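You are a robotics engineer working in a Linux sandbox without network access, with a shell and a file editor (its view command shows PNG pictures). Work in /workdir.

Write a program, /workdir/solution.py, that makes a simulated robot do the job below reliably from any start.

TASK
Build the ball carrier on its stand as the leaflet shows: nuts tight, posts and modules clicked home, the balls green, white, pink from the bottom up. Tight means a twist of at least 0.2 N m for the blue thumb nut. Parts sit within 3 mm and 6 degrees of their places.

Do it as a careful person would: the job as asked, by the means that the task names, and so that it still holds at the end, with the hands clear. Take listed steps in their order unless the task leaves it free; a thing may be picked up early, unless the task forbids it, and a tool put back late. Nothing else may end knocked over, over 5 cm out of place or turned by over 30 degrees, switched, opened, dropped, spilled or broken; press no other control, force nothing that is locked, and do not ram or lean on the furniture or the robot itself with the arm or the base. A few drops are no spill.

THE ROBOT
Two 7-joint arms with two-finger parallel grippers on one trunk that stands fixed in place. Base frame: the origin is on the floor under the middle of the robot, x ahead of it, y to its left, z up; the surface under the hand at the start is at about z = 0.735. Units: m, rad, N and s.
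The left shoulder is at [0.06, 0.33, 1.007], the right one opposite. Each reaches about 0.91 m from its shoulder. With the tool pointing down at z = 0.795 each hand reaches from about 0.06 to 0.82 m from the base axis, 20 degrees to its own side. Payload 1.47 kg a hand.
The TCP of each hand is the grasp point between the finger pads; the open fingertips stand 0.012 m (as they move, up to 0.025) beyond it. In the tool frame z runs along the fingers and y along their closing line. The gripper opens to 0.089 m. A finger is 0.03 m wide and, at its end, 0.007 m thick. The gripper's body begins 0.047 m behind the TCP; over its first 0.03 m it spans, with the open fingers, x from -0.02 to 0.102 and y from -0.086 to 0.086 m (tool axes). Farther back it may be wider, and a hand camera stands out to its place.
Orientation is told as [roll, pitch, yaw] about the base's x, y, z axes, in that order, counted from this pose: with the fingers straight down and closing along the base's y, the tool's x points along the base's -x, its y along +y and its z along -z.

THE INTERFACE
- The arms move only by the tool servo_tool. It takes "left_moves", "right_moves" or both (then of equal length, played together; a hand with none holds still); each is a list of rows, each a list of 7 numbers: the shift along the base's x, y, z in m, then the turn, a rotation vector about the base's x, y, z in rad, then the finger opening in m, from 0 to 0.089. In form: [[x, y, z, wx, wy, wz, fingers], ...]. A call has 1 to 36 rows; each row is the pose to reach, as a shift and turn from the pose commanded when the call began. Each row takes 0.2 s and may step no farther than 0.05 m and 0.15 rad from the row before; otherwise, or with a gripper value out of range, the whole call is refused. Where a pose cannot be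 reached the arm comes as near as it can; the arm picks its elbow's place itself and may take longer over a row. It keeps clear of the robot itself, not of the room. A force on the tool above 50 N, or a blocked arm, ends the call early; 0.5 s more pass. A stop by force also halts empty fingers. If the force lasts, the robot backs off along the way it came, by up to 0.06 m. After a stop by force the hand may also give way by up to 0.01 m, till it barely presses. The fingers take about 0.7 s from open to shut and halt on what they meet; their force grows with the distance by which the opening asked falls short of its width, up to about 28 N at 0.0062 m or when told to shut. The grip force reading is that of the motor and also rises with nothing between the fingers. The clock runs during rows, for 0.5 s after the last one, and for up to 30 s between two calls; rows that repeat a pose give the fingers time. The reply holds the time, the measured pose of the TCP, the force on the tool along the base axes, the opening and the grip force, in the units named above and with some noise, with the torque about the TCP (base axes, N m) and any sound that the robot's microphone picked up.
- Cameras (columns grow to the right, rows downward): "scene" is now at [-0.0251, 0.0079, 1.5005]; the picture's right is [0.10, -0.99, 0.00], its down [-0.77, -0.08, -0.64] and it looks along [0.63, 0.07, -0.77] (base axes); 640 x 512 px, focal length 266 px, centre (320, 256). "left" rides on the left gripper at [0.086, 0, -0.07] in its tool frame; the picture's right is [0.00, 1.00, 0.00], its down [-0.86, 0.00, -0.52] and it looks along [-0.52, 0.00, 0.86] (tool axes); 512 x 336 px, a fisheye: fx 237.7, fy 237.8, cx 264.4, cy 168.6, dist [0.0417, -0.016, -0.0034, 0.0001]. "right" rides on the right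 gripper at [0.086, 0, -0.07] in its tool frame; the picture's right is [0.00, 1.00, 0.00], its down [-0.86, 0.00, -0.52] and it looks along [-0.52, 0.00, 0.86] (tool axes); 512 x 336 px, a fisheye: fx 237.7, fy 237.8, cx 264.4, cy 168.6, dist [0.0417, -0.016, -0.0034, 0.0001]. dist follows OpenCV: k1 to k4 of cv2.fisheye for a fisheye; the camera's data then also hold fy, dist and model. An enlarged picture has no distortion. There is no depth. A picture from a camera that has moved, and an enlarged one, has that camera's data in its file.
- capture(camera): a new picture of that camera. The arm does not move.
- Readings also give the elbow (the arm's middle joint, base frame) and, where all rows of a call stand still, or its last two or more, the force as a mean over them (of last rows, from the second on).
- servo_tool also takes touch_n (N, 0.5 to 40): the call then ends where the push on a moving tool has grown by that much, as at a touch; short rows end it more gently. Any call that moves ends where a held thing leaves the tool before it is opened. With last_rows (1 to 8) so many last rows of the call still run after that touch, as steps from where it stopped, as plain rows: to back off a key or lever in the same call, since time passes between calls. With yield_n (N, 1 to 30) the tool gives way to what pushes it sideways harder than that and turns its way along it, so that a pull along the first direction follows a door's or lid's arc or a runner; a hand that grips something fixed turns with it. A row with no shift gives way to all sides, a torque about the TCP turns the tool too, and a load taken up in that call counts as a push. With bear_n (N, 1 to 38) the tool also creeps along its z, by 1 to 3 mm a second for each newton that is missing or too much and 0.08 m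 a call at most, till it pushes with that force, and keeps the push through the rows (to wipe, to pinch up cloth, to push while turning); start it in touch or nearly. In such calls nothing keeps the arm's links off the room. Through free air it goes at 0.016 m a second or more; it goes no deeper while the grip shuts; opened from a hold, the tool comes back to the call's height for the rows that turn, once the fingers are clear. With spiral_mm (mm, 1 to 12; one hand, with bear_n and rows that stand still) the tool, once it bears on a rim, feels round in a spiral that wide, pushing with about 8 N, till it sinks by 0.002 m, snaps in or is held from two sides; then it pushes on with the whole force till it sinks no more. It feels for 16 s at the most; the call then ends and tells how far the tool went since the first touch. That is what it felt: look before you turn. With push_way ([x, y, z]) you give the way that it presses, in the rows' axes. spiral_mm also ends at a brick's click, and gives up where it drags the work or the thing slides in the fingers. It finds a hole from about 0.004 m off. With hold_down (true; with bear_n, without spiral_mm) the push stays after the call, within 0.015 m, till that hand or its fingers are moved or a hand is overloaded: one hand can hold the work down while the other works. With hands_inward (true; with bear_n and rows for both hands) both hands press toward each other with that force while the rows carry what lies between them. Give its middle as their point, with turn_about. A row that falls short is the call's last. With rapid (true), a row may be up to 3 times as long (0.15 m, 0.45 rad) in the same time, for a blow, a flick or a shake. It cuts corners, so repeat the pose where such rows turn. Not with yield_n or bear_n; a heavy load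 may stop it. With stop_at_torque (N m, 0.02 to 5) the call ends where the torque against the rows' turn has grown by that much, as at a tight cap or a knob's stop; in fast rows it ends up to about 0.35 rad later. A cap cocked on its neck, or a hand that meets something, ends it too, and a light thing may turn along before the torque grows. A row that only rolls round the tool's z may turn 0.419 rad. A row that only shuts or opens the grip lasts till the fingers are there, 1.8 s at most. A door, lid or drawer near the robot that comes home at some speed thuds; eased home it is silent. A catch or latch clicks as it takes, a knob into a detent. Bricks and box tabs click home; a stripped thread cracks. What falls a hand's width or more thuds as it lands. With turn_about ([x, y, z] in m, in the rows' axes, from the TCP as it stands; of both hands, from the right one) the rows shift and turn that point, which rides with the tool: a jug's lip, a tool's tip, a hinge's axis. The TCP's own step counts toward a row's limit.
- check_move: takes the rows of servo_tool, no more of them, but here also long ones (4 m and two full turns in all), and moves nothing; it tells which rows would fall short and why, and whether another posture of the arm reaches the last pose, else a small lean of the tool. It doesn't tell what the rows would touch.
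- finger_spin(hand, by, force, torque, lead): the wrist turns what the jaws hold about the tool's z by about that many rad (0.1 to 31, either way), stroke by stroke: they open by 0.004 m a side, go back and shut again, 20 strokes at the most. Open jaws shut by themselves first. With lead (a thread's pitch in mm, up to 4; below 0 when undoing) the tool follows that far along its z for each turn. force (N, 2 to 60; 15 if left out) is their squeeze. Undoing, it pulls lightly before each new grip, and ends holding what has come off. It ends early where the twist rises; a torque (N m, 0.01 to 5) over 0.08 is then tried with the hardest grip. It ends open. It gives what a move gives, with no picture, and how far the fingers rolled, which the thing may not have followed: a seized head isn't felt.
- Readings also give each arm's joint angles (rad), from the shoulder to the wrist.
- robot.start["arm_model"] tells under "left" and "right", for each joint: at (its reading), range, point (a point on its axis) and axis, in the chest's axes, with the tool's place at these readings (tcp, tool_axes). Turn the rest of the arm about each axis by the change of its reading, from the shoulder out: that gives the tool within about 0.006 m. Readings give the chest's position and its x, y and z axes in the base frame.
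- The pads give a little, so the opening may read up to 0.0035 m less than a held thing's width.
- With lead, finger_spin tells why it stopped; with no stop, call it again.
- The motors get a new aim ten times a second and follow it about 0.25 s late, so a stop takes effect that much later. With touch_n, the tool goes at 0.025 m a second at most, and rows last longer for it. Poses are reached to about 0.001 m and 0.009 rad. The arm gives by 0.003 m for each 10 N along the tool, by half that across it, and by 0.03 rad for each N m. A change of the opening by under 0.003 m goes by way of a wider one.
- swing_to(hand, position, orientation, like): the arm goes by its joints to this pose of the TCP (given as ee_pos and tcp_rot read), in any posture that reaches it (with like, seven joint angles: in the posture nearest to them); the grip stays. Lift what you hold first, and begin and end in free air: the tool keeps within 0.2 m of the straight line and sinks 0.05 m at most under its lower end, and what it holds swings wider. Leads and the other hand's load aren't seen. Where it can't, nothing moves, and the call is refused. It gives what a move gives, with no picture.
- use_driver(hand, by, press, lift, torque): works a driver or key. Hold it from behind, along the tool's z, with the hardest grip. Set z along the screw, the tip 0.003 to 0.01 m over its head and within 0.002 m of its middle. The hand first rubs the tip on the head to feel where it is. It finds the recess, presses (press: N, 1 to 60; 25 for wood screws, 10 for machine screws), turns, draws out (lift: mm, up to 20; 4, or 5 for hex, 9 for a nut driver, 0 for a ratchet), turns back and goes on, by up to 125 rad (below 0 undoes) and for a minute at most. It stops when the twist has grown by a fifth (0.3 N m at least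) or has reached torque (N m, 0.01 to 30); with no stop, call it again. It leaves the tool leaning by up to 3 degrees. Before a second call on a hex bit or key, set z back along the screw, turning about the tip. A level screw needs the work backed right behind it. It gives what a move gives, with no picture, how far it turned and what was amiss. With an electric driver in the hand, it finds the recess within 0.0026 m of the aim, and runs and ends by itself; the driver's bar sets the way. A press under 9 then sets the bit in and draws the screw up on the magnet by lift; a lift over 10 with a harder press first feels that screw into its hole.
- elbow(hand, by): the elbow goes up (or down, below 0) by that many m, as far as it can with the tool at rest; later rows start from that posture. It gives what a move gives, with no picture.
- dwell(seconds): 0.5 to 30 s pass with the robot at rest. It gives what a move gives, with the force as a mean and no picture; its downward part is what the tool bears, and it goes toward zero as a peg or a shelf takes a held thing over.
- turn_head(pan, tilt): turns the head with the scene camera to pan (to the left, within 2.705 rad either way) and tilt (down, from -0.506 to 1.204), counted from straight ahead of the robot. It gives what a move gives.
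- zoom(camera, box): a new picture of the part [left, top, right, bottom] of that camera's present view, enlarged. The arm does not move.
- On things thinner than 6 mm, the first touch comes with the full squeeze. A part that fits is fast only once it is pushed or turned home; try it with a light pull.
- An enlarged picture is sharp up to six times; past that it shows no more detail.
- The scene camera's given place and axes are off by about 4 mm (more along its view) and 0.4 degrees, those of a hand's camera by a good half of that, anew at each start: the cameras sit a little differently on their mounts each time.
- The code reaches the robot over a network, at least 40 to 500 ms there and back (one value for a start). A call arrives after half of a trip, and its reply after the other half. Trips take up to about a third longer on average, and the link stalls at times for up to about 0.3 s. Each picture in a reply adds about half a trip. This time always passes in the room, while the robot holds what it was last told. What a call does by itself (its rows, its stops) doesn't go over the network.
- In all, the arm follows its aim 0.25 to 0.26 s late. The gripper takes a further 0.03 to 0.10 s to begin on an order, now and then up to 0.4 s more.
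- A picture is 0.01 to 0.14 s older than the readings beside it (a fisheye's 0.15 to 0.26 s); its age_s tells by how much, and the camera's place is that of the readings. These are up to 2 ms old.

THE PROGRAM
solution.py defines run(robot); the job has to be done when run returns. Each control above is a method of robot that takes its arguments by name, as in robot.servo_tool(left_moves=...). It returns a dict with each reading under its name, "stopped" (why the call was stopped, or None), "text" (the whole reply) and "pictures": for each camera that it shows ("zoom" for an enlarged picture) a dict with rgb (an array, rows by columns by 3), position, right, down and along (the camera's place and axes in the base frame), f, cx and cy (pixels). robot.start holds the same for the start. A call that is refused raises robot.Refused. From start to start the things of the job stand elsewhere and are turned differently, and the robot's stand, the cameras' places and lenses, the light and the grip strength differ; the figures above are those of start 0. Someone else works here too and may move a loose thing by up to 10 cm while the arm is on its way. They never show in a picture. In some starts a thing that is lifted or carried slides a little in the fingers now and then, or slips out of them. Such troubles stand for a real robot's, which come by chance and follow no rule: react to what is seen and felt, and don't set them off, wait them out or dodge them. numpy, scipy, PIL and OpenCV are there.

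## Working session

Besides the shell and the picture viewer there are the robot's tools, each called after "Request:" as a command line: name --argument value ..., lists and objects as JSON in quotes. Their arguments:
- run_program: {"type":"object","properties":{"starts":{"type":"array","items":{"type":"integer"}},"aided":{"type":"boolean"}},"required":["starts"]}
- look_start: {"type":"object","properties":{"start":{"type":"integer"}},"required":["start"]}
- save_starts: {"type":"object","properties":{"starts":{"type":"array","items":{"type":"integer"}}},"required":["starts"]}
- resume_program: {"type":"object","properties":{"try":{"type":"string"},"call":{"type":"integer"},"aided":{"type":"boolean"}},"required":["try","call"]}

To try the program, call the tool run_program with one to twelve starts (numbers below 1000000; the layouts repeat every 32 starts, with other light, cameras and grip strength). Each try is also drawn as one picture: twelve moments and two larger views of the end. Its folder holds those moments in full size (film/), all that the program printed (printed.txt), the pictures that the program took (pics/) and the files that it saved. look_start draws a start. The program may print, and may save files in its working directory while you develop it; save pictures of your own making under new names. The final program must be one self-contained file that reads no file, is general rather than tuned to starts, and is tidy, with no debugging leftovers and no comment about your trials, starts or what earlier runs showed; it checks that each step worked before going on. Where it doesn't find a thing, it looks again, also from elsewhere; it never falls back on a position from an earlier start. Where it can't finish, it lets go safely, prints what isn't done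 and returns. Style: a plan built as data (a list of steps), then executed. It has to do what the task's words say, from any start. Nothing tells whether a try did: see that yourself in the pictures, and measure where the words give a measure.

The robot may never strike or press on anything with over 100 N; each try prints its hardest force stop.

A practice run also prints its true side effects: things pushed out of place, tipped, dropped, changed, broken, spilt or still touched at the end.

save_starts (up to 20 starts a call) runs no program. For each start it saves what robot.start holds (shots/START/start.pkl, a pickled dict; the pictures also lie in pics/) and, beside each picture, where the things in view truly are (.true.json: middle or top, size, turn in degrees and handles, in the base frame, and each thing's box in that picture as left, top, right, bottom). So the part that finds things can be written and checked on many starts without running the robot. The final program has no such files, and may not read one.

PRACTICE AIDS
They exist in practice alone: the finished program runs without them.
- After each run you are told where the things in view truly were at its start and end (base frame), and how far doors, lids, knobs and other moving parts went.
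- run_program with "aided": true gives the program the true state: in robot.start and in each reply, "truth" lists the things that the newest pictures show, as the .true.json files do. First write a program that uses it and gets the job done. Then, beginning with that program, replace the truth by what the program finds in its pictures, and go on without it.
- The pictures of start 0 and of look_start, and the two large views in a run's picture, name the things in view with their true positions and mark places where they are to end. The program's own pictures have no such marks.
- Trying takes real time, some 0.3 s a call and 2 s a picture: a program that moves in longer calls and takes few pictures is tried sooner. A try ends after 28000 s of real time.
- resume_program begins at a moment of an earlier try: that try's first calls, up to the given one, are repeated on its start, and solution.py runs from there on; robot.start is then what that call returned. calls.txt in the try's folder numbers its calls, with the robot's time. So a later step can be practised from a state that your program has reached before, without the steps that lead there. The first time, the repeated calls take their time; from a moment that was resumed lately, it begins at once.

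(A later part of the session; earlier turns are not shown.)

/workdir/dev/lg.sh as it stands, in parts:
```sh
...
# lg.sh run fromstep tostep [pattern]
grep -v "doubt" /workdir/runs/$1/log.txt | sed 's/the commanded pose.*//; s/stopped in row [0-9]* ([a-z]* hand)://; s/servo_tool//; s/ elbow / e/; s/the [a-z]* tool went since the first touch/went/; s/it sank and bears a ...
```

Request:
run_program --starts '[96,98,100,102,103,106,108,110,111,112,114,115]'

```text
start 96: the program ran to its end; ended at 2149 s after 717 calls; force stops 0; side effects: none; picture: runs/031_start96/film.png
truly, at the start (base frame, m): cart chassis middle [0.537, 0.263, 0.758], turned -87.0 degrees; wheelset middle [0.432, 0.363, 0.763], turned -1.0 degrees; wheelset middle [0.661, 0.462, 0.765], turned -41.0 degrees; cart deck middle [0.526, -0.042, 0.743], turned -91.0 degrees; teal rack frame middle [0.427, 0.191, 0.74], turned -108.0 degrees; purple rack frame middle [0.673, 0.235, 0.74], turned 140.0 degrees; green cargo ball middle [0.791, -0.236, 0.761], turned -53.0 degrees; white cargo ball middle [0.661, -0.023, 0.761], turned 99.0 degrees; pink cargo ball middle [0.613, -0.305, 0.769], turned 81.0 degrees; rack cross middle [0.534, 0.48, 0.747], turned 64.0 degrees; blue thumb nut middle [0.456, -0.105, 0.742], turned 48.0 degrees; blue thumb nut middle [0.596, -0.012, 0.742], turned 75.0 degrees; drive motor middle [0.508, -0.258, 0.752], turned 173.0 degrees; battery block middle [0.434, -0.02, 0.75], turned 115.0 degrees; receiver block middle [0.401, -0.091, 0.746], turned -175.0 degrees; headlamp middle [0.436, -0.182, 0.75], turned -156.0 degrees
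truly, at the end (base frame, m): cart chassis middle [0.623, 0.117, 0.78], turned -90.0 degrees; wheelset middle [0.624, 0.221, 0.773], turned 90.0 degrees; wheelset middle [0.622, 0.001, 0.773], turned -90.0 degrees; cart deck middle [0.622, 0.111, 0.789], turned -90.0 degrees; teal rack frame middle [0.585, 0.155, 0.794], turned -94.0 degrees; purple rack frame middle [0.422, 0.06, 0.74], turned 180.0 degrees; green cargo ball middle [0.791, -0.236, 0.761], turned -53.0 degrees; white cargo ball middle [0.521, -0.142, 0.761], turned -6.0 degrees; pink cargo ball middle [0.613, -0.305, 0.769], turned 81.0 degrees; rack cross middle [0.534, 0.48, 0.747], turned 64.0 degrees; blue thumb nut middle [0.623, 0.041, 0.798], turned 173.0 degrees; blue thumb nut middle [0.622, 0.181, 0.798], turned 146.0 degrees; drive motor middle [0.636, 0.001, 0.808], turned -90.0 degrees; battery block middle [0.622, 0.073, 0.806], turned 91.0 degrees; receiver block middle [0.622, 0.073, 0.826], turned 90.0 degrees; headlamp middle [0.622, 0.231, 0.806], turned -91.0 degrees
test drop post; test drop post; test drop post; test drop teal frame; stopped at 14 no hand can bring the teal frame
calls 717 real 2588 clicks 8 unheard 0

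start 98: the program ran to its end; ended at 2315 s after 826 calls; force stops 0; side effects: none; picture: runs/031_start98/film.png
truly, at the start (base frame, m): cart chassis middle [0.467, 0.25, 0.758], turned -82.0 degrees; wheelset middle [0.568, 0.331, 0.765], turned 1.0 degrees; wheelset middle [0.645, 0.292, 0.765], turned 178.0 degrees; cart deck middle [0.468, -0.071, 0.743], turned -88.0 degrees; teal rack frame middle [0.356, 0.4, 0.74], turned 98.0 degrees; purple rack frame middle [0.357, 0.174, 0.74], turned -8.0 degrees; green cargo ball middle [0.364, -0.148, 0.761], turned -54.0 degrees; white cargo ball middle [0.563, -0.108, 0.769], turned 90.0 degrees; pink cargo ball middle [0.376, -0.254, 0.761], turned 45.0 degrees; rack cross middle [0.462, 0.498, 0.747], turned 42.0 degrees; blue thumb nut middle [0.633, -0.078, 0.742], turned -78.0 degrees; blue thumb nut middle [0.659, 0.1, 0.742], turned 76.0 degrees; drive motor middle [0.504, -0.328, 0.752], turned -100.0 degrees; battery block middle [0.363, -0.033, 0.75], turned 15.0 degrees; receiver block middle [0.649, 0.012, 0.746], turned 60.0 degrees; headlamp middle [0.738, -0.323, 0.75], turned 7.0 degrees
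truly, at the end (base frame, m): cart chassis middle [0.573, 0.116, 0.78], turned -90.0 degrees; wheelset middle [0.573, 0.22, 0.773], turned 90.0 degrees; wheelset middle [0.574, 0.0, 0.773], turned -90.0 degrees; cart deck middle [0.573, 0.11, 0.789], turned -90.0 degrees; teal rack frame middle [0.573, 0.13, 0.867], turned 179.0 degrees; purple rack frame middle [0.573, 0.13, 0.948], turned 90.0 degrees; green cargo ball middle [0.578, 0.13, 0.817], turned 96.0 degrees; white cargo ball middle [0.572, 0.13, 0.868], turned -104.0 degrees; pink cargo ball middle [0.569, 0.133, 0.92], turned -136.0 degrees; rack cross middle [0.573, 0.13, 0.965], turned 90.0 degrees; blue thumb nut middle [0.573, 0.04, 0.798], turned 60.0 degrees; blue thumb nut middle [0.573, 0.18, 0.798], turned 23.0 degrees; drive motor middle [0.586, 0.0, 0.808], turned -91.0 degrees; battery block middle [0.573, 0.072, 0.806], turned -90.0 degrees; receiver block middle [0.573, 0.072, 0.826], turned 90.0 degrees; headlamp middle [0.574, 0.23, 0.806], turned -91.0 degrees
test loose receiver; all done
calls 826 real 2353 clicks 8 unheard 0

start 100: the program ran to its end; ended at 2966 s after 1210 calls; force stops 0; side effects: none; picture: runs/031_start100/film.png
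truly, at the start (base frame, m): cart chassis middle [0.54, 0.443, 0.758], turned 92.0 degrees; wheelset middle [0.739, 0.5, 0.763], turned 34.0 degrees; wheelset middle [0.713, 0.268, 0.763], turned 107.0 degrees; cart deck middle [0.524, 0.044, 0.743], turned -90.0 degrees; teal rack frame middle [0.41, 0.144, 0.74], turned -22.0 degrees; purple rack frame middle [0.452, 0.347, 0.74], turned -97.0 degrees; green cargo ball middle [0.49, -0.233, 0.761], turned -159.0 degrees; white cargo ball middle [0.868, -0.125, 0.761], turned 115.0 degrees; pink cargo ball middle [0.766, 0.002, 0.761], turned 86.0 degrees; rack cross middle [0.437, 0.484, 0.747], turned -39.0 degrees; blue thumb nut middle [0.691, 0.165, 0.742], turned -149.0 degrees; blue thumb nut middle [0.36, 0.349, 0.742], turned -160.0 degrees; drive motor middle [0.778, -0.258, 0.752], turned 82.0 degrees; battery block middle [0.431, -0.016, 0.75], turned -115.0 degrees; receiver block middle [0.738, -0.048, 0.746], turned -180.0 degrees; headlamp middle [0.416, -0.086, 0.75], turned -114.0 degrees
truly, at the end (base frame, m): cart chassis middle [0.623, 0.166, 0.78], turned -90.0 degrees; wheelset middle [0.621, 0.27, 0.773], turned 90.0 degrees; wheelset middle [0.622, 0.05, 0.773], turned 91.0 degrees; cart deck middle [0.623, 0.16, 0.789], turned -90.0 degrees; teal rack frame middle [0.623, 0.181, 0.866], turned 0.0 degrees; purple rack frame middle [0.623, 0.179, 0.948], turned 0.0 degrees; green cargo ball middle [0.627, 0.18, 0.817], turned 141.0 degrees; white cargo ball middle [0.676, -0.54, 0.761], turned -78.0 degrees; pink cargo ball middle [0.621, 0.181, 0.869], turned -128.0 degrees; rack cross middle [0.622, 0.18, 0.965], turned 0.0 degrees; blue thumb nut middle [0.623, 0.23, 0.798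], turned 127.0 degrees; blue thumb nut middle [0.623, 0.09, 0.798], turned -28.0 degrees; drive motor middle [0.636, 0.05, 0.808], turned -90.0 degrees; battery block middle [0.622, 0.122, 0.806], turned 90.0 degrees; receiver block middle [0.622, 0.122, 0.826], turned 90.0 degrees; headlamp middle [0.623, 0.28, 0.806], turned -89.0 degrees
test drop nut; test drop post; skipped 17 the white ball is nowhere to be seen
all done
calls 1210 real 3220 clicks 8 unheard 0

start 102: the program ran to its end; ended at 1494 s after 527 calls; force stops 0; side effects: none; picture: runs/031_start102/film.png
truly, at the start (base frame, m): cart chassis middle [0.587, 0.254, 0.758], turned -86.0 degrees; wheelset middle [0.775, 0.379, 0.765], turned -22.0 degrees; wheelset middle [0.737, 0.24, 0.763], turned -78.0 degrees; cart deck middle [0.576, -0.099, 0.743], turned -90.0 degrees; teal rack frame middle [0.467, 0.113, 0.74], turned -66.0 degrees; purple rack frame middle [0.459, 0.239, 0.74], turned -22.0 degrees; green cargo ball middle [0.804, -0.196, 0.761], turned 59.0 degrees; white cargo ball middle [0.581, -0.396, 0.761], turned 80.0 degrees; pink cargo ball middle [0.748, -0.108, 0.761], turned -59.0 degrees; rack cross middle [0.456, -0.019, 0.747], turned -20.0 degrees; blue thumb nut middle [0.427, 0.316, 0.742], turned -77.0 degrees; blue thumb nut middle [0.448, -0.242, 0.742], turned -145.0 degrees; drive motor middle [0.484, -0.325, 0.752], turned 42.0 degrees; battery block middle [0.572, -0.275, 0.75], turned 143.0 degrees; receiver block middle [0.477, -0.151, 0.746], turned -82.0 degrees; headlamp middle [0.739, 0.004, 0.75], turned -58.0 degrees
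truly, at the end (base frame, m): cart chassis middle [0.673, 0.066, 0.78], turned -91.0 degrees; wheelset middle [0.675, 0.17, 0.773], turned -91.0 degrees; wheelset middle [0.671, -0.05, 0.773], turned -90.0 degrees; cart deck middle [0.673, 0.06, 0.789], turned -91.0 degrees; teal rack frame middle [0.674, 0.08, 0.866], turned 89.0 degrees; purple rack frame middle [0.673, 0.08, 0.948], turned -91.0 degrees; green cargo ball middle [0.669, 0.08, 0.817], turned 90.0 degrees; white cargo ball middle [0.675, 0.081, 0.868], turned -145.0 degrees; pink cargo ball middle [0.673, 0.073, 0.92], turned -38.0 degrees; rack cross middle [0.674, 0.081, 0.965], turned -91.0 degrees; blue thumb nut middle [0.674, 0.13, 0.798], turned 66.0 degrees; blue thumb nut middle [0.672, -0.01, 0.798], turned 102.0 degrees; drive motor middle [0.685, -0.05, 0.808], turned -90.0 degrees; battery block middle [0.672, 0.022, 0.806], turned 89.0 degrees; receiver block middle [0.672, 0.022, 0.826], turned 90.0 degrees; headlamp middle [0.674, 0.18, 0.806], turned -91.0 degrees
all done
calls 527 real 1540 clicks 8 unheard 0

start 103: the program ran to its end; ended at 1374 s after 536 calls; force stops 0; side effects: none; picture: runs/031_start103/film.png
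truly, at the start (base frame, m): cart chassis middle [0.425, 0.183, 0.758], turned -92.0 degrees; wheelset middle [0.631, 0.383, 0.765], turned -96.0 degrees; wheelset middle [0.558, 0.291, 0.767], turned -90.0 degrees; cart deck middle [0.395, -0.135, 0.743], turned -90.0 degrees; teal rack frame middle [0.307, 0.092, 0.74], turned 120.0 degrees; purple rack frame middle [0.317, 0.355, 0.74], turned 175.0 degrees; green cargo ball middle [0.498, -0.273, 0.769], turned 3.0 degrees; white cargo ball middle [0.595, 0.165, 0.761], turned -141.0 degrees; pink cargo ball middle [0.409, -0.383, 0.761], turned 160.0 degrees; rack cross middle [0.425, 0.414, 0.747], turned 44.0 degrees; blue thumb nut middle [0.327, 0.184, 0.742], turned 60.0 degrees; blue thumb nut middle [0.352, 0.277, 0.742], turned -8.0 degrees; drive motor middle [0.66, -0.245, 0.752], turned 28.0 degrees; battery block middle [0.58, -0.071, 0.75], turned 63.0 degrees; receiver block middle [0.307, -0.202, 0.746], turned -174.0 degrees; headlamp middle [0.387, -0.308, 0.75], turned 19.0 degrees
truly, at the end (base frame, m): cart chassis middle [0.523, 0.066, 0.78], turned -89.0 degrees; wheelset middle [0.525, -0.049, 0.773], turned -89.0 degrees; wheelset middle [0.522, 0.17, 0.773], turned -89.0 degrees; cart deck middle [0.523, 0.06, 0.789], turned -89.0 degrees; teal rack frame middle [0.523, 0.081, 0.866], turned 91.0 degrees; purple rack frame middle [0.523, 0.08, 0.948], turned -180.0 degrees; green cargo ball middle [0.526, 0.078, 0.817], turned 125.0 degrees; white cargo ball middle [0.524, 0.082, 0.869], turned -145.0 degrees; pink cargo ball middle [0.516, 0.08, 0.92], turned -63.0 degrees; rack cross middle [0.523, 0.079, 0.965], turned 91.0 degrees; blue thumb nut middle [0.522, 0.13,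 0.798], turned -112.0 degrees; blue thumb nut middle [0.524, -0.01, 0.798], turned 0.0 degrees; drive motor middle [0.538, -0.05, 0.808], turned -89.0 degrees; battery block middle [0.524, 0.022, 0.806], turned -89.0 degrees; receiver block middle [0.524, 0.022, 0.826], turned 91.0 degrees; headlamp middle [0.522, 0.18, 0.806], turned -90.0 degrees
all done
calls 536 real 1422 clicks 8 unheard 0

start 106: the program ran to its end; ended at 1727 s after 634 calls; force stops 0; side effects: none; picture: runs/031_start106/film.png
truly, at the start (base frame, m): cart chassis middle [0.528, 0.33, 0.758], turned -88.0 degrees; wheelset middle [0.654, 0.53, 0.765], turned -158.0 degrees; wheelset middle [0.658, 0.391, 0.767], turned -90.0 degrees; cart deck middle [0.478, -0.016, 0.743], turned -81.0 degrees; teal rack frame middle [0.407, 0.19, 0.74], turned 50.0 degrees; purple rack frame middle [0.427, 0.322, 0.74], turned -54.0 degrees; green cargo ball middle [0.435, -0.21, 0.761], turned -48.0 degrees; white cargo ball middle [0.752, -0.246, 0.761], turned -179.0 degrees; pink cargo ball middle [0.666, -0.313, 0.761], turned 131.0 degrees; rack cross middle [0.474, 0.542, 0.747], turned 9.0 degrees; blue thumb nut middle [0.602, 0.04, 0.742], turned 130.0 degrees; blue thumb nut middle [0.385, -0.055, 0.742], turned -138.0 degrees; drive motor middle [0.797, -0.162, 0.752], turned 80.0 degrees; battery block middle [0.697, 0.172, 0.75], turned -67.0 degrees; receiver block middle [0.676, 0.028, 0.746], turned 71.0 degrees; headlamp middle [0.545, -0.271, 0.75], turned 19.0 degrees
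truly, at the end (base frame, m): cart chassis middle [0.623, 0.166, 0.78], turned -90.0 degrees; wheelset middle [0.622, 0.05, 0.773], turned -91.0 degrees; wheelset middle [0.623, 0.27, 0.773], turned -90.0 degrees; cart deck middle [0.623, 0.16, 0.789], turned -90.0 degrees; teal rack frame middle [0.623, 0.179, 0.866], turned 179.0 degrees; purple rack frame middle [0.623, 0.18, 0.948], turned 90.0 degrees; green cargo ball middle [0.623, 0.184, 0.817], turned -138.0 degrees; white cargo ball middle [0.622, 0.178, 0.868], turned -101.0 degrees; pink cargo ball middle [0.627, 0.183, 0.92], turned -141.0 degrees; rack cross middle [0.623, 0.18, 0.965], turned 89.0 degrees; blue thumb nut middle [0.623, 0.09, 0.798], turned 106.0 degrees; blue thumb nut middle [0.623, 0.23, 0.798], turned 19.0 degrees; drive motor middle [0.636, 0.05, 0.808], turned -90.0 degrees; battery block middle [0.623, 0.122, 0.806], turned -90.0 degrees; receiver block middle [0.623, 0.122, 0.826], turned -90.0 degrees; headlamp middle [0.624, 0.28, 0.806], turned -91.0 degrees
test drop post; test drop post; all done
calls 634 real 1760 clicks 8 unheard 0

start 108: the program ran to its end; ended at 1742 s after 599 calls; force stops 0; side effects: none; picture: runs/031_start108/film.png
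truly, at the start (base frame, m): cart chassis middle [0.429, 0.236, 0.758], turned -94.0 degrees; wheelset middle [0.545, 0.315, 0.767], turned 0.0 degrees; wheelset middle [0.6, -0.018, 0.763], turned -178.0 degrees; cart deck middle [0.42, -0.101, 0.743], turned -91.0 degrees; teal rack frame middle [0.328, 0.1, 0.74], turned -178.0 degrees; purple rack frame middle [0.326, 0.299, 0.74], turned -72.0 degrees; green cargo ball middle [0.361, -0.324, 0.761], turned -59.0 degrees; white cargo ball middle [0.277, -0.334, 0.761], turned 95.0 degrees; pink cargo ball middle [0.405, -0.252, 0.761], turned -5.0 degrees; rack cross middle [0.685, 0.424, 0.747], turned -21.0 degrees; blue thumb nut middle [0.585, 0.135, 0.742], turned 54.0 degrees; blue thumb nut middle [0.528, -0.083, 0.742], turned 95.0 degrees; drive motor middle [0.452, -0.38, 0.752], turned -96.0 degrees; battery block middle [0.28, -0.114, 0.75], turned -120.0 degrees; receiver block middle [0.638, -0.144, 0.746], turned -17.0 degrees; headlamp middle [0.735, -0.28, 0.75], turned 23.0 degrees
truly, at the end (base frame, m): cart chassis middle [0.523, 0.066, 0.78], turned -90.0 degrees; wheelset middle [0.525, 0.17, 0.773], turned 89.0 degrees; wheelset middle [0.522, -0.05, 0.773], turned -91.0 degrees; cart deck middle [0.523, 0.06, 0.789], turned -91.0 degrees; teal rack frame middle [0.524, 0.08, 0.866], turned 89.0 degrees; purple rack frame middle [0.524, 0.079, 0.948], turned -1.0 degrees; green cargo ball middle [0.52, 0.078, 0.817], turned -119.0 degrees; white cargo ball middle [0.525, 0.08, 0.869], turned 129.0 degrees; pink cargo ball middle [0.523, 0.072, 0.92], turned 134.0 degrees; rack cross middle [0.523, 0.079, 0.965], turned 89.0 degrees; blue thumb nut middle [0.524, 0.13, 0.798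], turned -8.0 degrees; blue thumb nut middle [0.523, -0.01, 0.798], turned -73.0 degrees; drive motor middle [0.535, -0.051, 0.808], turned -91.0 degrees; battery block middle [0.522, 0.022, 0.806], turned -91.0 degrees; receiver block middle [0.522, 0.022, 0.826], turned -91.0 degrees; headlamp middle [0.525, 0.18, 0.806], turned -91.0 degrees
test drop nut; test loose receiver; test drop post; test drop post; all done
calls 599 real 1806 clicks 8 unheard 0

start 110: the program ran to its end; ended at 1913 s after 606 calls; force stops 0; side effects: none; picture: runs/031_start110/film.png
truly, at the start (base frame, m): cart chassis middle [0.428, 0.278, 0.758], turned -87.0 degrees; wheelset middle [0.551, 0.579, 0.763], turned -30.0 degrees; wheelset middle [0.439, 0.571, 0.763], turned 99.0 degrees; cart deck middle [0.423, -0.01, 0.743], turned 88.0 degrees; teal rack frame middle [0.325, 0.253, 0.74], turned -88.0 degrees; purple rack frame middle [0.531, 0.288, 0.74], turned 139.0 degrees; green cargo ball middle [0.603, -0.313, 0.761], turned 144.0 degrees; white cargo ball middle [0.291, -0.144, 0.761], turned -165.0 degrees; pink cargo ball middle [0.513, -0.14, 0.769], turned 90.0 degrees; rack cross middle [0.337, 0.467, 0.747], turned -167.0 degrees; blue thumb nut middle [0.323, -0.04, 0.742], turned 39.0 degrees; blue thumb nut middle [0.588, 0.062, 0.742], turned 166.0 degrees; drive motor middle [0.592, -0.005, 0.752], turned -97.0 degrees; battery block middle [0.626, 0.184, 0.75], turned -165.0 degrees; receiver block middle [0.334, 0.152, 0.746], turned 144.0 degrees; headlamp middle [0.419, -0.198, 0.75], turned -164.0 degrees
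truly, at the end (base frame, m): cart chassis middle [0.523, 0.166, 0.78], turned -90.0 degrees; wheelset middle [0.523, 0.27, 0.773], turned -90.0 degrees; wheelset middle [0.524, 0.051, 0.773], turned 90.0 degrees; cart deck middle [0.524, 0.16, 0.789], turned -90.0 degrees; teal rack frame middle [0.524, 0.181, 0.866], turned 90.0 degrees; purple rack frame middle [0.524, 0.18, 0.948], turned -90.0 degrees; green cargo ball middle [0.521, 0.179, 0.817], turned -5.0 degrees; white cargo ball middle [0.525, 0.182, 0.869], turned 36.0 degrees; pink cargo ball middle [0.524, 0.173, 0.92], turned -2.0 degrees; rack cross middle [0.523, 0.18, 0.965], turned -180.0 degrees; blue thumb nut middle [0.523, 0.09, 0.798], turned 60.0 degrees; blue thumb nut middle [0.523, 0.23, 0.798], turned 79.0 degrees; drive motor middle [0.537, 0.05, 0.808], turned -92.0 degrees; battery block middle [0.524, 0.122, 0.806], turned -90.0 degrees; receiver block middle [0.524, 0.122, 0.826], turned -90.0 degrees; headlamp middle [0.524, 0.28, 0.806], turned -91.0 degrees
test drop deck; test drop post; test drop post; test drop post; all done
calls 606 real 2073 clicks 8 unheard 0

start 111: the program ran to its end; ended at 1909 s after 775 calls; force stops 0; side effects: none; picture: runs/031_start111/film.png
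truly, at the start (base frame, m): cart chassis middle [0.584, 0.252, 0.758], turned -92.0 degrees; wheelset middle [0.725, 0.544, 0.763], turned -159.0 degrees; wheelset middle [0.708, 0.295, 0.765], turned 46.0 degrees; cart deck middle [0.514, -0.037, 0.743], turned -83.0 degrees; teal rack frame middle [0.459, 0.197, 0.74], turned -86.0 degrees; purple rack frame middle [0.478, 0.322, 0.74], turned 45.0 degrees; green cargo ball middle [0.737, -0.318, 0.761], turned 113.0 degrees; white cargo ball middle [0.594, -0.314, 0.761], turned -167.0 degrees; pink cargo ball middle [0.86, -0.24, 0.761], turned -97.0 degrees; rack cross middle [0.518, 0.502, 0.747], turned -176.0 degrees; blue thumb nut middle [0.782, 0.068, 0.742], turned 98.0 degrees; blue thumb nut middle [0.6, -0.032, 0.742], turned -114.0 degrees; drive motor middle [0.554, -0.226, 0.752], turned -106.0 degrees; battery block middle [0.74, 0.182, 0.75], turned -12.0 degrees; receiver block middle [0.505, -0.313, 0.746], turned -45.0 degrees; headlamp middle [0.437, -0.264, 0.75], turned 24.0 degrees
truly, at the end (base frame, m): cart chassis middle [0.673, 0.116, 0.78], turned -90.0 degrees; wheelset middle [0.674, 0.0, 0.773], turned -90.0 degrees; wheelset middle [0.673, 0.219, 0.773], turned 90.0 degrees; cart deck middle [0.673, 0.11, 0.789], turned -90.0 degrees; teal rack frame middle [0.674, 0.13, 0.866], turned -90.0 degrees; purple rack frame middle [0.673, 0.13, 0.948], turned 90.0 degrees; green cargo ball middle [0.67, 0.131, 0.817], turned 157.0 degrees; white cargo ball middle [0.676, 0.129, 0.869], turned -129.0 degrees; pink cargo ball middle [0.666, 0.13, 0.92], turned -78.0 degrees; rack cross middle [0.673, 0.129, 0.965], turned 90.0 degrees; blue thumb nut middle [0.673, 0.04, 0.798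], turned -83.0 degrees; blue thumb nut middle [0.673, 0.18, 0.798], turned -32.0 degrees; drive motor middle [0.686, 0.0, 0.808], turned -90.0 degrees; battery block middle [0.673, 0.072, 0.806], turned 90.0 degrees; receiver block middle [0.673, 0.072, 0.826], turned 90.0 degrees; headlamp middle [0.674, 0.23, 0.806], turned -91.0 degrees
all done
calls 775 real 2198 clicks 8 unheard 0

start 112: the program ran to its end; ended at 2928 s after 787 calls; force stops 0; side effects: none; picture: runs/031_start112/film.png
truly, at the start (base frame, m): cart chassis middle [0.479, 0.34, 0.758], turned -95.0 degrees; wheelset middle [0.701, 0.583, 0.763], turned -140.0 degrees; wheelset middle [0.584, 0.366, 0.765], turned -14.0 degrees; cart deck middle [0.481, 0.007, 0.743], turned -91.0 degrees; teal rack frame middle [0.354, 0.208, 0.74], turned -42.0 degrees; purple rack frame middle [0.377, 0.545, 0.74], turned 144.0 degrees; green cargo ball middle [0.624, -0.297, 0.761], turned -124.0 degrees; white cargo ball middle [0.793, -0.252, 0.761], turned -58.0 degrees; pink cargo ball middle [0.455, -0.183, 0.761], turned 10.0 degrees; rack cross middle [0.374, 0.395, 0.747], turned -156.0 degrees; blue thumb nut middle [0.371, -0.147, 0.742], turned 148.0 degrees; blue thumb nut middle [0.337, 0.32, 0.742], turned -88.0 degrees; drive motor middle [0.399, 0.084, 0.752], turned -13.0 degrees; battery block middle [0.648, -0.004, 0.75], turned -81.0 degrees; receiver block middle [0.332, 0.1, 0.746], turned 81.0 degrees; headlamp middle [0.384, -0.241, 0.75], turned -67.0 degrees
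truly, at the end (base frame, m): cart chassis middle [0.479, 0.34, 0.758], turned -95.0 degrees; wheelset middle [0.701, 0.583, 0.763], turned -140.0 degrees; wheelset middle [0.393, -0.05, 0.763], turned 180.0 degrees; cart deck middle [0.474, 0.631, 0.749], turned 90.0 degrees; teal rack frame middle [0.354, 0.208, 0.74], turned -42.0 degrees; purple rack frame middle [0.377, 0.545, 0.74], turned 144.0 degrees; green cargo ball middle [0.624, -0.297, 0.761], turned -124.0 degrees; white cargo ball middle [0.793, -0.252, 0.761], turned -58.0 degrees; pink cargo ball middle [0.455, -0.183, 0.761], turned 10.0 degrees; rack cross middle [0.374, 0.395, 0.747], turned -156.0 degrees; blue thumb nut middle [0.371, -0.147, 0.742], turned 148.0 degrees; blue thumb nut middle [0.337, 0.32, 0.742], turned -88.0 degrees; drive motor middle [0.399, 0.084, 0.752], turned -13.0 degrees; battery block middle [0.648, -0.004, 0.75], turned -81.0 degrees; receiver block middle [0.332, 0.1, 0.746], turned 81.0 degrees; headlamp middle [0.384, -0.241, 0.75], turned -67.0 degrees
test drop deck; stopped at 0 it took too many moves
calls 787 real 3968 clicks 0 unheard 0

start 114: the program ran to its end; ended at 1252 s after 467 calls; force stops 0; side effects: none; picture: runs/031_start114/film.png
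truly, at the start (base frame, m): cart chassis middle [0.443, 0.255, 0.758], turned -88.0 degrees; wheelset middle [0.699, 0.503, 0.763], turned -165.0 degrees; wheelset middle [0.629, 0.309, 0.763], turned -36.0 degrees; cart deck middle [0.411, -0.039, 0.743], turned -90.0 degrees; teal rack frame middle [0.314, 0.125, 0.74], turned -159.0 degrees; purple rack frame middle [0.335, 0.317, 0.74], turned -117.0 degrees; green cargo ball middle [0.455, -0.278, 0.761], turned -55.0 degrees; white cargo ball middle [0.681, -0.294, 0.761], turned 106.0 degrees; pink cargo ball middle [0.75, -0.162, 0.761], turned -147.0 degrees; rack cross middle [0.403, 0.467, 0.747], turned -134.0 degrees; blue thumb nut middle [0.332, -0.054, 0.742], turned -75.0 degrees; blue thumb nut middle [0.31, 0.023, 0.742], turned -7.0 degrees; drive motor middle [0.602, -0.058, 0.752], turned -98.0 degrees; battery block middle [0.36, -0.263, 0.75], turned 136.0 degrees; receiver block middle [0.329, -0.134, 0.746], turned -68.0 degrees; headlamp middle [0.617, 0.049, 0.75], turned -149.0 degrees
truly, at the end (base frame, m): cart chassis middle [0.522, 0.116, 0.78], turned -90.0 degrees; wheelset middle [0.524, 0.0, 0.773], turned -90.0 degrees; wheelset middle [0.523, 0.22, 0.773], turned -90.0 degrees; cart deck middle [0.522, 0.11, 0.789], turned -89.0 degrees; teal rack frame middle [0.521, 0.13, 0.866], turned -89.0 degrees; purple rack frame middle [0.522, 0.13, 0.948], turned -90.0 degrees; green cargo ball middle [0.522, 0.125, 0.817], turned 157.0 degrees; white cargo ball middle [0.52, 0.13, 0.869], turned -35.0 degrees; pink cargo ball middle [0.522, 0.137, 0.92], turned 45.0 degrees; rack cross middle [0.522, 0.13, 0.965], turned -90.0 degrees; blue thumb nut middle [0.522, 0.04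, 0.798], turned -42.0 degrees; blue thumb nut middle [0.522, 0.18, 0.798], turned 13.0 degrees; drive motor middle [0.537, 0.0, 0.808], turned -90.0 degrees; battery block middle [0.523, 0.072, 0.806], turned -90.0 degrees; receiver block middle [0.523, 0.072, 0.826], turned 90.0 degrees; headlamp middle [0.521, 0.23, 0.806], turned -88.0 degrees
all done
calls 467 real 1247 clicks 8 unheard 0

start 115: the program ran to its end; ended at 2227 s after 786 calls; force stops 0; side effects: none; picture: runs/031_start115/film.png
truly, at the start (base frame, m): cart chassis middle [0.481, 0.213, 0.758], turned -92.0 degrees; wheelset middle [0.461, 0.48, 0.763], turned -23.0 degrees; wheelset middle [0.678, 0.373, 0.765], turned 20.0 degrees; cart deck middle [0.457, -0.145, 0.743], turned -97.0 degrees; teal rack frame middle [0.377, 0.084, 0.74], turned -77.0 degrees; purple rack frame middle [0.606, 0.203, 0.74], turned -158.0 degrees; green cargo ball middle [0.69, -0.312, 0.761], turned -127.0 degrees; white cargo ball middle [0.525, -0.379, 0.761], turned 32.0 degrees; pink cargo ball middle [0.707, -0.401, 0.761], turned 49.0 degrees; rack cross middle [0.404, 0.462, 0.747], turned 60.0 degrees; blue thumb nut middle [0.549, -0.071, 0.742], turned -78.0 degrees; blue thumb nut middle [0.362, -0.289, 0.742], turned 144.0 degrees; drive motor middle [0.728, -0.221, 0.752], turned 55.0 degrees; battery block middle [0.338, -0.032, 0.75], turned 43.0 degrees; receiver block middle [0.341, -0.205, 0.746], turned 174.0 degrees; headlamp middle [0.452, -0.315, 0.75], turned -129.0 degrees
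truly, at the end (base frame, m): cart chassis middle [0.573, 0.066, 0.78], turned -89.0 degrees; wheelset middle [0.575, -0.05, 0.773], turned -89.0 degrees; wheelset middle [0.573, 0.17, 0.773], turned 91.0 degrees; cart deck middle [0.573, 0.061, 0.789], turned -89.0 degrees; teal rack frame middle [0.572, 0.082, 0.866], turned 91.0 degrees; purple rack frame middle [0.572, 0.08, 0.948], turned -89.0 degrees; green cargo ball middle [0.573, 0.078, 0.817], turned 84.0 degrees; white cargo ball middle [0.571, 0.083, 0.869], turned -106.0 degrees; pink cargo ball middle [0.572, 0.073, 0.92], turned -88.0 degrees; rack cross middle [0.572, 0.08, 0.965], turned 91.0 degrees; blue thumb nut middle [0.572, 0.13, 0.798], turned -38.0 degrees; blue thumb nut middle [0.574, -0.01, 0.798], turned -149.0 degrees; drive motor middle [0.588, -0.049, 0.808], turned -89.0 degrees; battery block middle [0.573, 0.023, 0.806], turned -89.0 degrees; receiver block middle [0.573, 0.023, 0.826], turned 91.0 degrees; headlamp middle [0.57, 0.181, 0.806], turned -89.0 degrees
test drop motor; test drop post; all done
calls 786 real 2591 clicks 8 unheard 0
```

```bash
cd /workdir; for s in 96 100 112; do echo "== $s"; grep -E "MOVE|DRAG|DROP|TROUBLE|found|ODD|moved|dragged" runs/031_start$s/log.txt | sed 's/np.float64//g' | cut -c1-165 | tail -42; done
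```

```text
== 96
365 t1121 TROUBLE test drop 
393 t1218 found post [690.1 -13.5 7.8 y92.0 t-89.9,-3.3] True
393 t1218 DRAG post left 0.00 [690.1 -13.5 7.8 y92.0 t-89.9,-3.3] [686.8 80.6 37.9 y30.0 t155.9,90.0] (25.26 67.42 0.00)
401 t1267 dragged (25.26 67.42 0.00) (25.34 68.68 -0.29) (-0.30 -0.10 5.80)
414 t1296 found post [714.9 54.8 7.8 y93.0 t-89.9,-4.6] True
414 t1296 MOVE post left 0 7.50 [714.9 54.8 7.8 y93.0 t-89.9,-4.6] to [443.1 -182.4 7.8 y90.0 t-90.0,0.0] (0, 0, 0, -90, 12, 3)
440 t1373 found post [446.3 -181.3 7.8 y90.7 t-90.0,-1.1] True
440 t1373 MOVE post left 40 21.54 [446.3 -181.3 7.8 y90.7 t-90.0,-1.1] to None (0, 0, 0, -50, 10.2, 4.8)
462 t1433 MOVE post right 10 2.34 [683.2 -167.1 15.0 y90.3] to None (0, 0, 0, 10, (0.0), (20.0))
481 t1475 MOVE post right 10 1.47 [683.4 -213.1 15.0 y90.3] to None (0, 0, 0, 10, (0.0), (20.0))
501 t1514 MOVE post right 10 0.78 [683.6 -259.1 15.0 y90.3] to None (0, 0, 0, 10, (0.0), (20.0))
507 t1529 DROP post 17 [582.9 -66.0 41.0 y-165.0 t2.6,8.3]
508 t1538 TROUBLE test drop 
522 t1566 found post [633.5 -21.3 7.8 y-19.8 t30.5,84.7] True
522 t1566 MOVE post right 0 9.60 [633.5 -21.3 7.8 y-19.8 t30.5,84.7] to [443.1 -182.4 7.8 y90.0 t-90.0,0.0] (1, 0, 0, 90, -8.5, 6.5)
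527 t1600 TROUBLE the jaws did not close on the post 
533 t1608 MOVE post right 0 9.69 [632.0 -20.0 7.8 y-19.7 t30.4,84.7] to [443.1 -182.4 7.8 y90.0 t-90.0,0.0] (1, 0, 0, -90, 8.5, 6.5)
564 t1682 found post [433.0 -204.6 7.8 y88.9 t-90.0,1.2] True
564 t1682 MOVE post left 40 21.51 [433.0 -204.6 7.8 y88.9 t-90.0,1.2] to None (0, 0, 0, -50, 10.2, 4.8)
573 t1722 DROP post 15 [529.4 -21.5 49.4 y-81.0 t-32.8,2.0]
574 t1727 TROUBLE test drop 
589 t1757 found post [554.6 4.2 7.8 y84.6 t-89.6,8.5] True
589 t1757 MOVE purple frame right 0 0.28 [502.2 59.0 -0.0 y0.0] to [423.1 60.3 -0.0 y0.0] (0, 0, 0, 0, (0.0), (5.0))
608 t1820 DRAG post left 0.00 [554.6 4.2 7.8 y84.6 t-89.6,8.5] [560.4 67.3 39.5 y-150.0 t155.9,90.0] (-45.87 -14.13 0.00)
615 t1848 dragged (-45.87 -14.13 0.00) (-47.38 -14.93 -5.10) (0.10 0.60 -0.80)
628 t1873 found post [535.6 -8.8 7.8 y-94.4 t-9.7,-126.9] True
628 t1873 DRAG post left 0.00 [535.6 -8.8 7.8 y-94.4 t-9.7,-126.9] [542.6 85.1 37.9 y-150.0 t155.9,90.0] (-27.32 -23.44 0.00)
636 t1921 dragged (-27.32 -23.44 0.00) (-27.35 -22.13 -0.09) (0.60 2.20 5.00)
649 t1948 found post [513.0 -33.8 7.8 y-95.5 t-12.2,-126.7] True
649 t1948 MOVE post left -30 25.54 [513.0 -33.8 7.8 y-95.5 t-12.2,-126.7] to None (1, 0, 0, 60, -10.2, 4.8)
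669 t2010 MOVE teal frame left 0 0.16 [425.9 189.5 0.0 y72.3] to None (0, 0, 0, 0, (0.0), (5.0))
675 t2020 DROP teal frame 28 [617.4 143.6 250.0 y-90.6]
676 t2030 TROUBLE test drop 
697 t2101 found teal frame [586.9 153.6 55.8 y-4.5 t-2.4,-36.3] True
697 t2101 TROUBLE no hand can bring the teal frame 
703 t2138 TROUBLE no hand can bring the teal frame 
705 t2138 TROUBLE no hand can bring the teal frame 
707 t2138 TROUBLE no hand can bring the teal frame 
709 t2138 TROUBLE no hand can bring the teal frame 
711 t2138 TROUBLE no hand can bring the teal frame 
713 t2138 TROUBLE no hand can bring the teal frame 
715 t2138 TROUBLE no hand can bring the teal frame 
== 100
261 t892 MOVE headlamp left 0 0.00 [417.0 -90.4 -0.0 y-109.3] to None (0, 0, 0, 0, (0.0), (12.0))
281 t936 MOVE motor right 10 4.46 [794.0 -259.4 -0.0 y82.2] to None (1, 90, -14, 10, (0.0), (4.5))
301 t983 MOVE battery left 0 0.00 [432.8 -16.0 -0.0 y66.2] to None (0, 0, 0, 0, (0.0), (10.0))
321 t1022 MOVE pink ball left -10 1.05 [766.5 1.7 -0.0 y-0.0] to [484.9 -49.3 0.0 y0.0] (0,)
337 t1057 MOVE receiver left -42 16.35 [739.6 -47.9 0.0 y1.6] to [424.9 30.7 0.0 y0.0] (1, 90, 0, -42, (-9.0), (8.05))
355 t1098 MOVE receiver left 0 0.00 [424.9 30.7 0.0 y0.0] to None (0, 0, 0, 0, (0.0), (9.0))
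374 t1132 MOVE post left 10 2.31 [684.7 -71.1 15.0 y90.0] to None (0, 0, 0, 10, (0.0), (20.0))
381 t1149 TROUBLE stopped in row 16 (left hand): the held thing left the tool; the commanded pose is now the measured one 
412 t1251 found post [700.4 -20.7 7.8 y-71.8 t85.2,29.1] True
412 t1251 DRAG post left 0.88 [700.4 -20.7 7.8 y-71.8 t85.2,29.1] [709.4 -29.1 42.6 y-30.0 t154.6,-89.2] (27.02 53.57 0.00)
416 t1294 dragged (27.02 53.57 0.00) (7.31 12.96 -4.14) (0.50 0.30 0.50)
439 t1370 found post [695.5 -14.8 13.3 y-66.6 t82.4,35.7] True
439 t1370 MOVE post left 40 21.26 [695.5 -14.8 13.3 y-66.6 t82.4,35.7] to [544.9 -26.5 7.8 y-90.0 t90.0,-0.0] (1, 0, 0, 130, 10.2, 4.8)
465 t1454 found post [542.7 -28.3 7.8 y-89.6 t90.0,0.6] True
465 t1454 MOVE post right -40 21.48 [542.7 -28.3 7.8 y-89.6 t90.0,0.6] to None (0, 0, 0, 50, -10.2, 4.8)
485 t1508 MOVE post left -20 4.38 [684.7 -117.1 15.0 y90.0] to None (0, 0, 0, -20, (-0.0), (20.0))
611 t1737 TROUBLE the post did not go home 
629 t1771 MOVE post right 19 4.41 [685.3 -117.3 13.1 y15.0 t0.4,0.9] to None (0, 0, 0, 20, (0.0), (20.0))
649 t1815 MOVE post right 20 4.44 [684.7 -163.1 15.0 y90.0] to None (0, 0, 0, 20, (0.0), (20.0))
655 t1831 DROP post 29 [559.9 132.2 44.9 y-99.9 t-0.6,1.5]
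656 t1838 TROUBLE test drop 
670 t1865 found post [457.5 191.2 9.2 y20.9 t-25.2,65.9] True
670 t1865 MOVE post left 14 16.61 [457.5 191.2 9.2 y20.9 t-25.2,65.9] to None (1, 0, 0, -52, (-0.0), (20.0))
672 t1896 TROUBLE the post lies otherwise than was planned for 
678 t1906 MOVE post left 20 18.98 [457.4 192.1 8.7 y20.0 t-24.5,67.8] to None (2, 0, 0, -52, (-0.0), (20.0))
707 t1954 MOVE post right 10 1.67 [684.7 -209.1 15.0 y90.0] to None (0, 0, 0, 10, (0.0), (20.0))
727 t1995 MOVE teal frame left 0 0.13 [411.3 143.6 -0.0 y67.6] to None (0, 0, 0, 0, (0.0), (5.0))
753 t2044 MOVE purple frame left 0 0.14 [454.2 347.1 -0.0 y-6.8] to None (0, 0, 0, 0, (0.0), (5.0))
780 t2087 MOVE green ball left -10 0.43 [490.5 -232.7 -0.0 y-0.0] to None (0,)
781 t2087 refused it found no way there; nothing moved
799 t2129 MOVE white ball right 28 4.53 [868.1 -124.9 -0.0 y-0.0] to [464.9 70.7 0.0 y0.0] (0,)
802 t2142 TROUBLE the white ball is not where it was 
843 t2228 TROUBLE the white ball is nowhere to be seen 
885 t2317 TROUBLE the white ball is nowhere to be seen 
933 t2417 TROUBLE the white ball is nowhere to be seen 
982 t2516 TROUBLE the white ball is nowhere to be seen 
1024 t2599 TROUBLE the white ball is nowhere to be seen 
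1066 t2681 TROUBLE the white ball is nowhere to be seen 
1115 t2781 TROUBLE the white ball is nowhere to be seen 
1164 t2881 TROUBLE the white ball is nowhere to be seen 
1170 t2887 MOVE pink ball left 0 0.00 [484.9 -49.3 0.0 y0.0] to None (0,)
1189 t2927 MOVE cross left 0 0.00 [438.3 484.8 -0.0 y50.5] to None (0, 30, 0, 0, (0.0), (8.0))
== 112
147 t443 found deck [472.8 633.9 6.1 y98.1 t2.2,-8.6] True
147 t443 MOVE deck left -1 0.55 [472.8 633.9 6.1 y98.1 t2.2,-8.6] to [472.2 630.3 -0.0 y90.0] (0, 0, 0, 0, (0.0), (5.0))
182 t579 found deck [471.3 631.9 6.2 y94.2 t1.6,-8.3] True
182 t579 MOVE deck left -1 0.45 [471.3 631.9 6.2 y94.2 t1.6,-8.3] to [472.2 630.3 -0.0 y90.0] (0, 0, 0, 0, (0.0), (5.0))
215 t706 found deck [471.6 635.2 5.9 y92.1 t1.2,-8.5] True
215 t706 MOVE deck left 1 0.42 [471.6 635.2 5.9 y92.1 t1.2,-8.5] to [472.2 630.3 -0.0 y90.0] (0, 180, 0, 0, (0.0), (5.0))
249 t837 found deck [473.0 631.9 6.1 y90.0 t1.4,-7.2] True
249 t837 MOVE deck left 1 0.27 [473.0 631.9 6.1 y90.0 t1.4,-7.2] to [472.2 630.3 -0.0 y90.0] (0, 180, 0, 0, (0.0), (5.0))
281 t956 found deck [474.4 631.0 5.9 y90.5 t1.3,-7.4] True
281 t956 MOVE deck left 1 0.30 [474.4 631.0 5.9 y90.5 t1.3,-7.4] to [472.2 630.3 -0.0 y90.0] (0, 180, 0, 0, (0.0), (5.0))
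314 t1082 found deck [474.1 631.4 6.1 y90.4 t1.3,-7.5] True
314 t1082 MOVE deck left 1 0.31 [474.1 631.4 6.1 y90.4 t1.3,-7.5] to [472.2 630.3 -0.0 y90.0] (0, 180, 0, 0, (0.0), (5.0))
346 t1212 found deck [473.9 630.8 6.1 y90.8 t1.4,-7.5] True
346 t1212 MOVE deck left 1 0.31 [473.9 630.8 6.1 y90.8 t1.4,-7.5] to [472.2 630.3 -0.0 y90.0] (0, 180, 0, 0, (0.0), (5.0))
378 t1334 found deck [473.8 630.6 6.0 y90.0 t1.3,-7.5] True
378 t1334 MOVE deck left 1 0.30 [473.8 630.6 6.0 y90.0 t1.3,-7.5] to [472.2 630.3 -0.0 y90.0] (0, 180, 0, 0, (0.0), (5.0))
410 t1458 found deck [472.4 631.1 5.6 y90.7 t1.0,-8.5] True
410 t1458 MOVE deck left 1 0.43 [472.4 631.1 5.6 y90.7 t1.0,-8.5] to [472.2 630.3 -0.0 y90.0] (0, 180, 0, 0, (0.0), (5.0))
443 t1587 found deck [474.1 630.9 6.3 y90.8 t1.2,-7.5] True
443 t1587 MOVE deck left 1 0.30 [474.1 630.9 6.3 y90.8 t1.2,-7.5] to [472.2 630.3 -0.0 y90.0] (0, 180, 0, 0, (0.0), (5.0))
477 t1720 found deck [473.7 631.3 6.0 y89.8 t1.3,-7.5] True
477 t1720 MOVE deck left 1 0.30 [473.7 631.3 6.0 y89.8 t1.3,-7.5] to [472.2 630.3 -0.0 y90.0] (0, 180, 0, 0, (0.0), (5.0))
510 t1849 found deck [474.4 630.5 6.3 y90.6 t1.3,-7.4] True
510 t1849 MOVE deck left 1 0.29 [474.4 630.5 6.3 y90.6 t1.3,-7.4] to [472.2 630.3 -0.0 y90.0] (0, 180, 0, 0, (0.0), (5.0))
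542 t1976 found deck [474.2 630.2 6.0 y91.0 t1.4,-7.5] True
542 t1976 MOVE deck left 1 0.31 [474.2 630.2 6.0 y91.0 t1.4,-7.5] to [472.2 630.3 -0.0 y90.0] (0, 180, 0, 0, (0.0), (5.0))
575 t2106 found deck [473.5 631.2 6.0 y90.4 t1.2,-7.5] True
575 t2106 MOVE deck left 1 0.29 [473.5 631.2 6.0 y90.4 t1.2,-7.5] to [472.2 630.3 -0.0 y90.0] (0, 180, 0, 0, (0.0), (5.0))
582 t2152 DROP deck 0 [472.7 630.2 36.0 y90.1 t0.5,-2.5]
583 t2153 TROUBLE test drop 
605 t2235 found deck [473.0 629.0 6.0 y90.2 t1.2,-7.9] True
605 t2235 MOVE deck left 1 0.37 [473.0 629.0 6.0 y90.2 t1.2,-7.9] to [472.2 630.3 -0.0 y90.0] (0, 180, 0, 0, (0.0), (5.0))
637 t2360 found deck [474.0 630.6 6.0 y90.7 t1.2,-7.9] True
637 t2360 MOVE deck left 1 0.35 [474.0 630.6 6.0 y90.7 t1.2,-7.9] to [472.2 630.3 -0.0 y90.0] (0, 180, 0, 0, (0.0), (5.0))
670 t2488 found deck [474.1 630.7 6.2 y90.1 t1.3,-7.5] True
670 t2488 MOVE deck left 1 0.31 [474.1 630.7 6.2 y90.1 t1.3,-7.5] to [472.2 630.3 -0.0 y90.0] (0, 180, 0, 0, (0.0), (5.0))
703 t2617 found deck [474.1 631.3 5.7 y90.7 t1.2,-7.8] True
703 t2617 MOVE deck left 1 0.34 [474.1 631.3 5.7 y90.7 t1.2,-7.8] to [472.2 630.3 -0.0 y90.0] (0, 180, 0, 0, (0.0), (5.0))
736 t2743 found deck [474.3 631.5 5.8 y89.8 t1.2,-7.6] True
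736 t2743 MOVE deck left 1 0.30 [474.3 631.5 5.8 y89.8 t1.2,-7.6] to [472.2 630.3 -0.0 y90.0] (0, 180, 0, 0, (0.0), (5.0))
768 t2869 found deck [473.3 631.2 5.9 y90.3 t1.2,-8.2] True
768 t2869 MOVE deck left 1 0.39 [473.3 631.2 5.9 y90.3 t1.2,-8.2] to [472.2 630.3 -0.0 y90.0] (0, 180, 0, 0, (0.0), (5.0))
```

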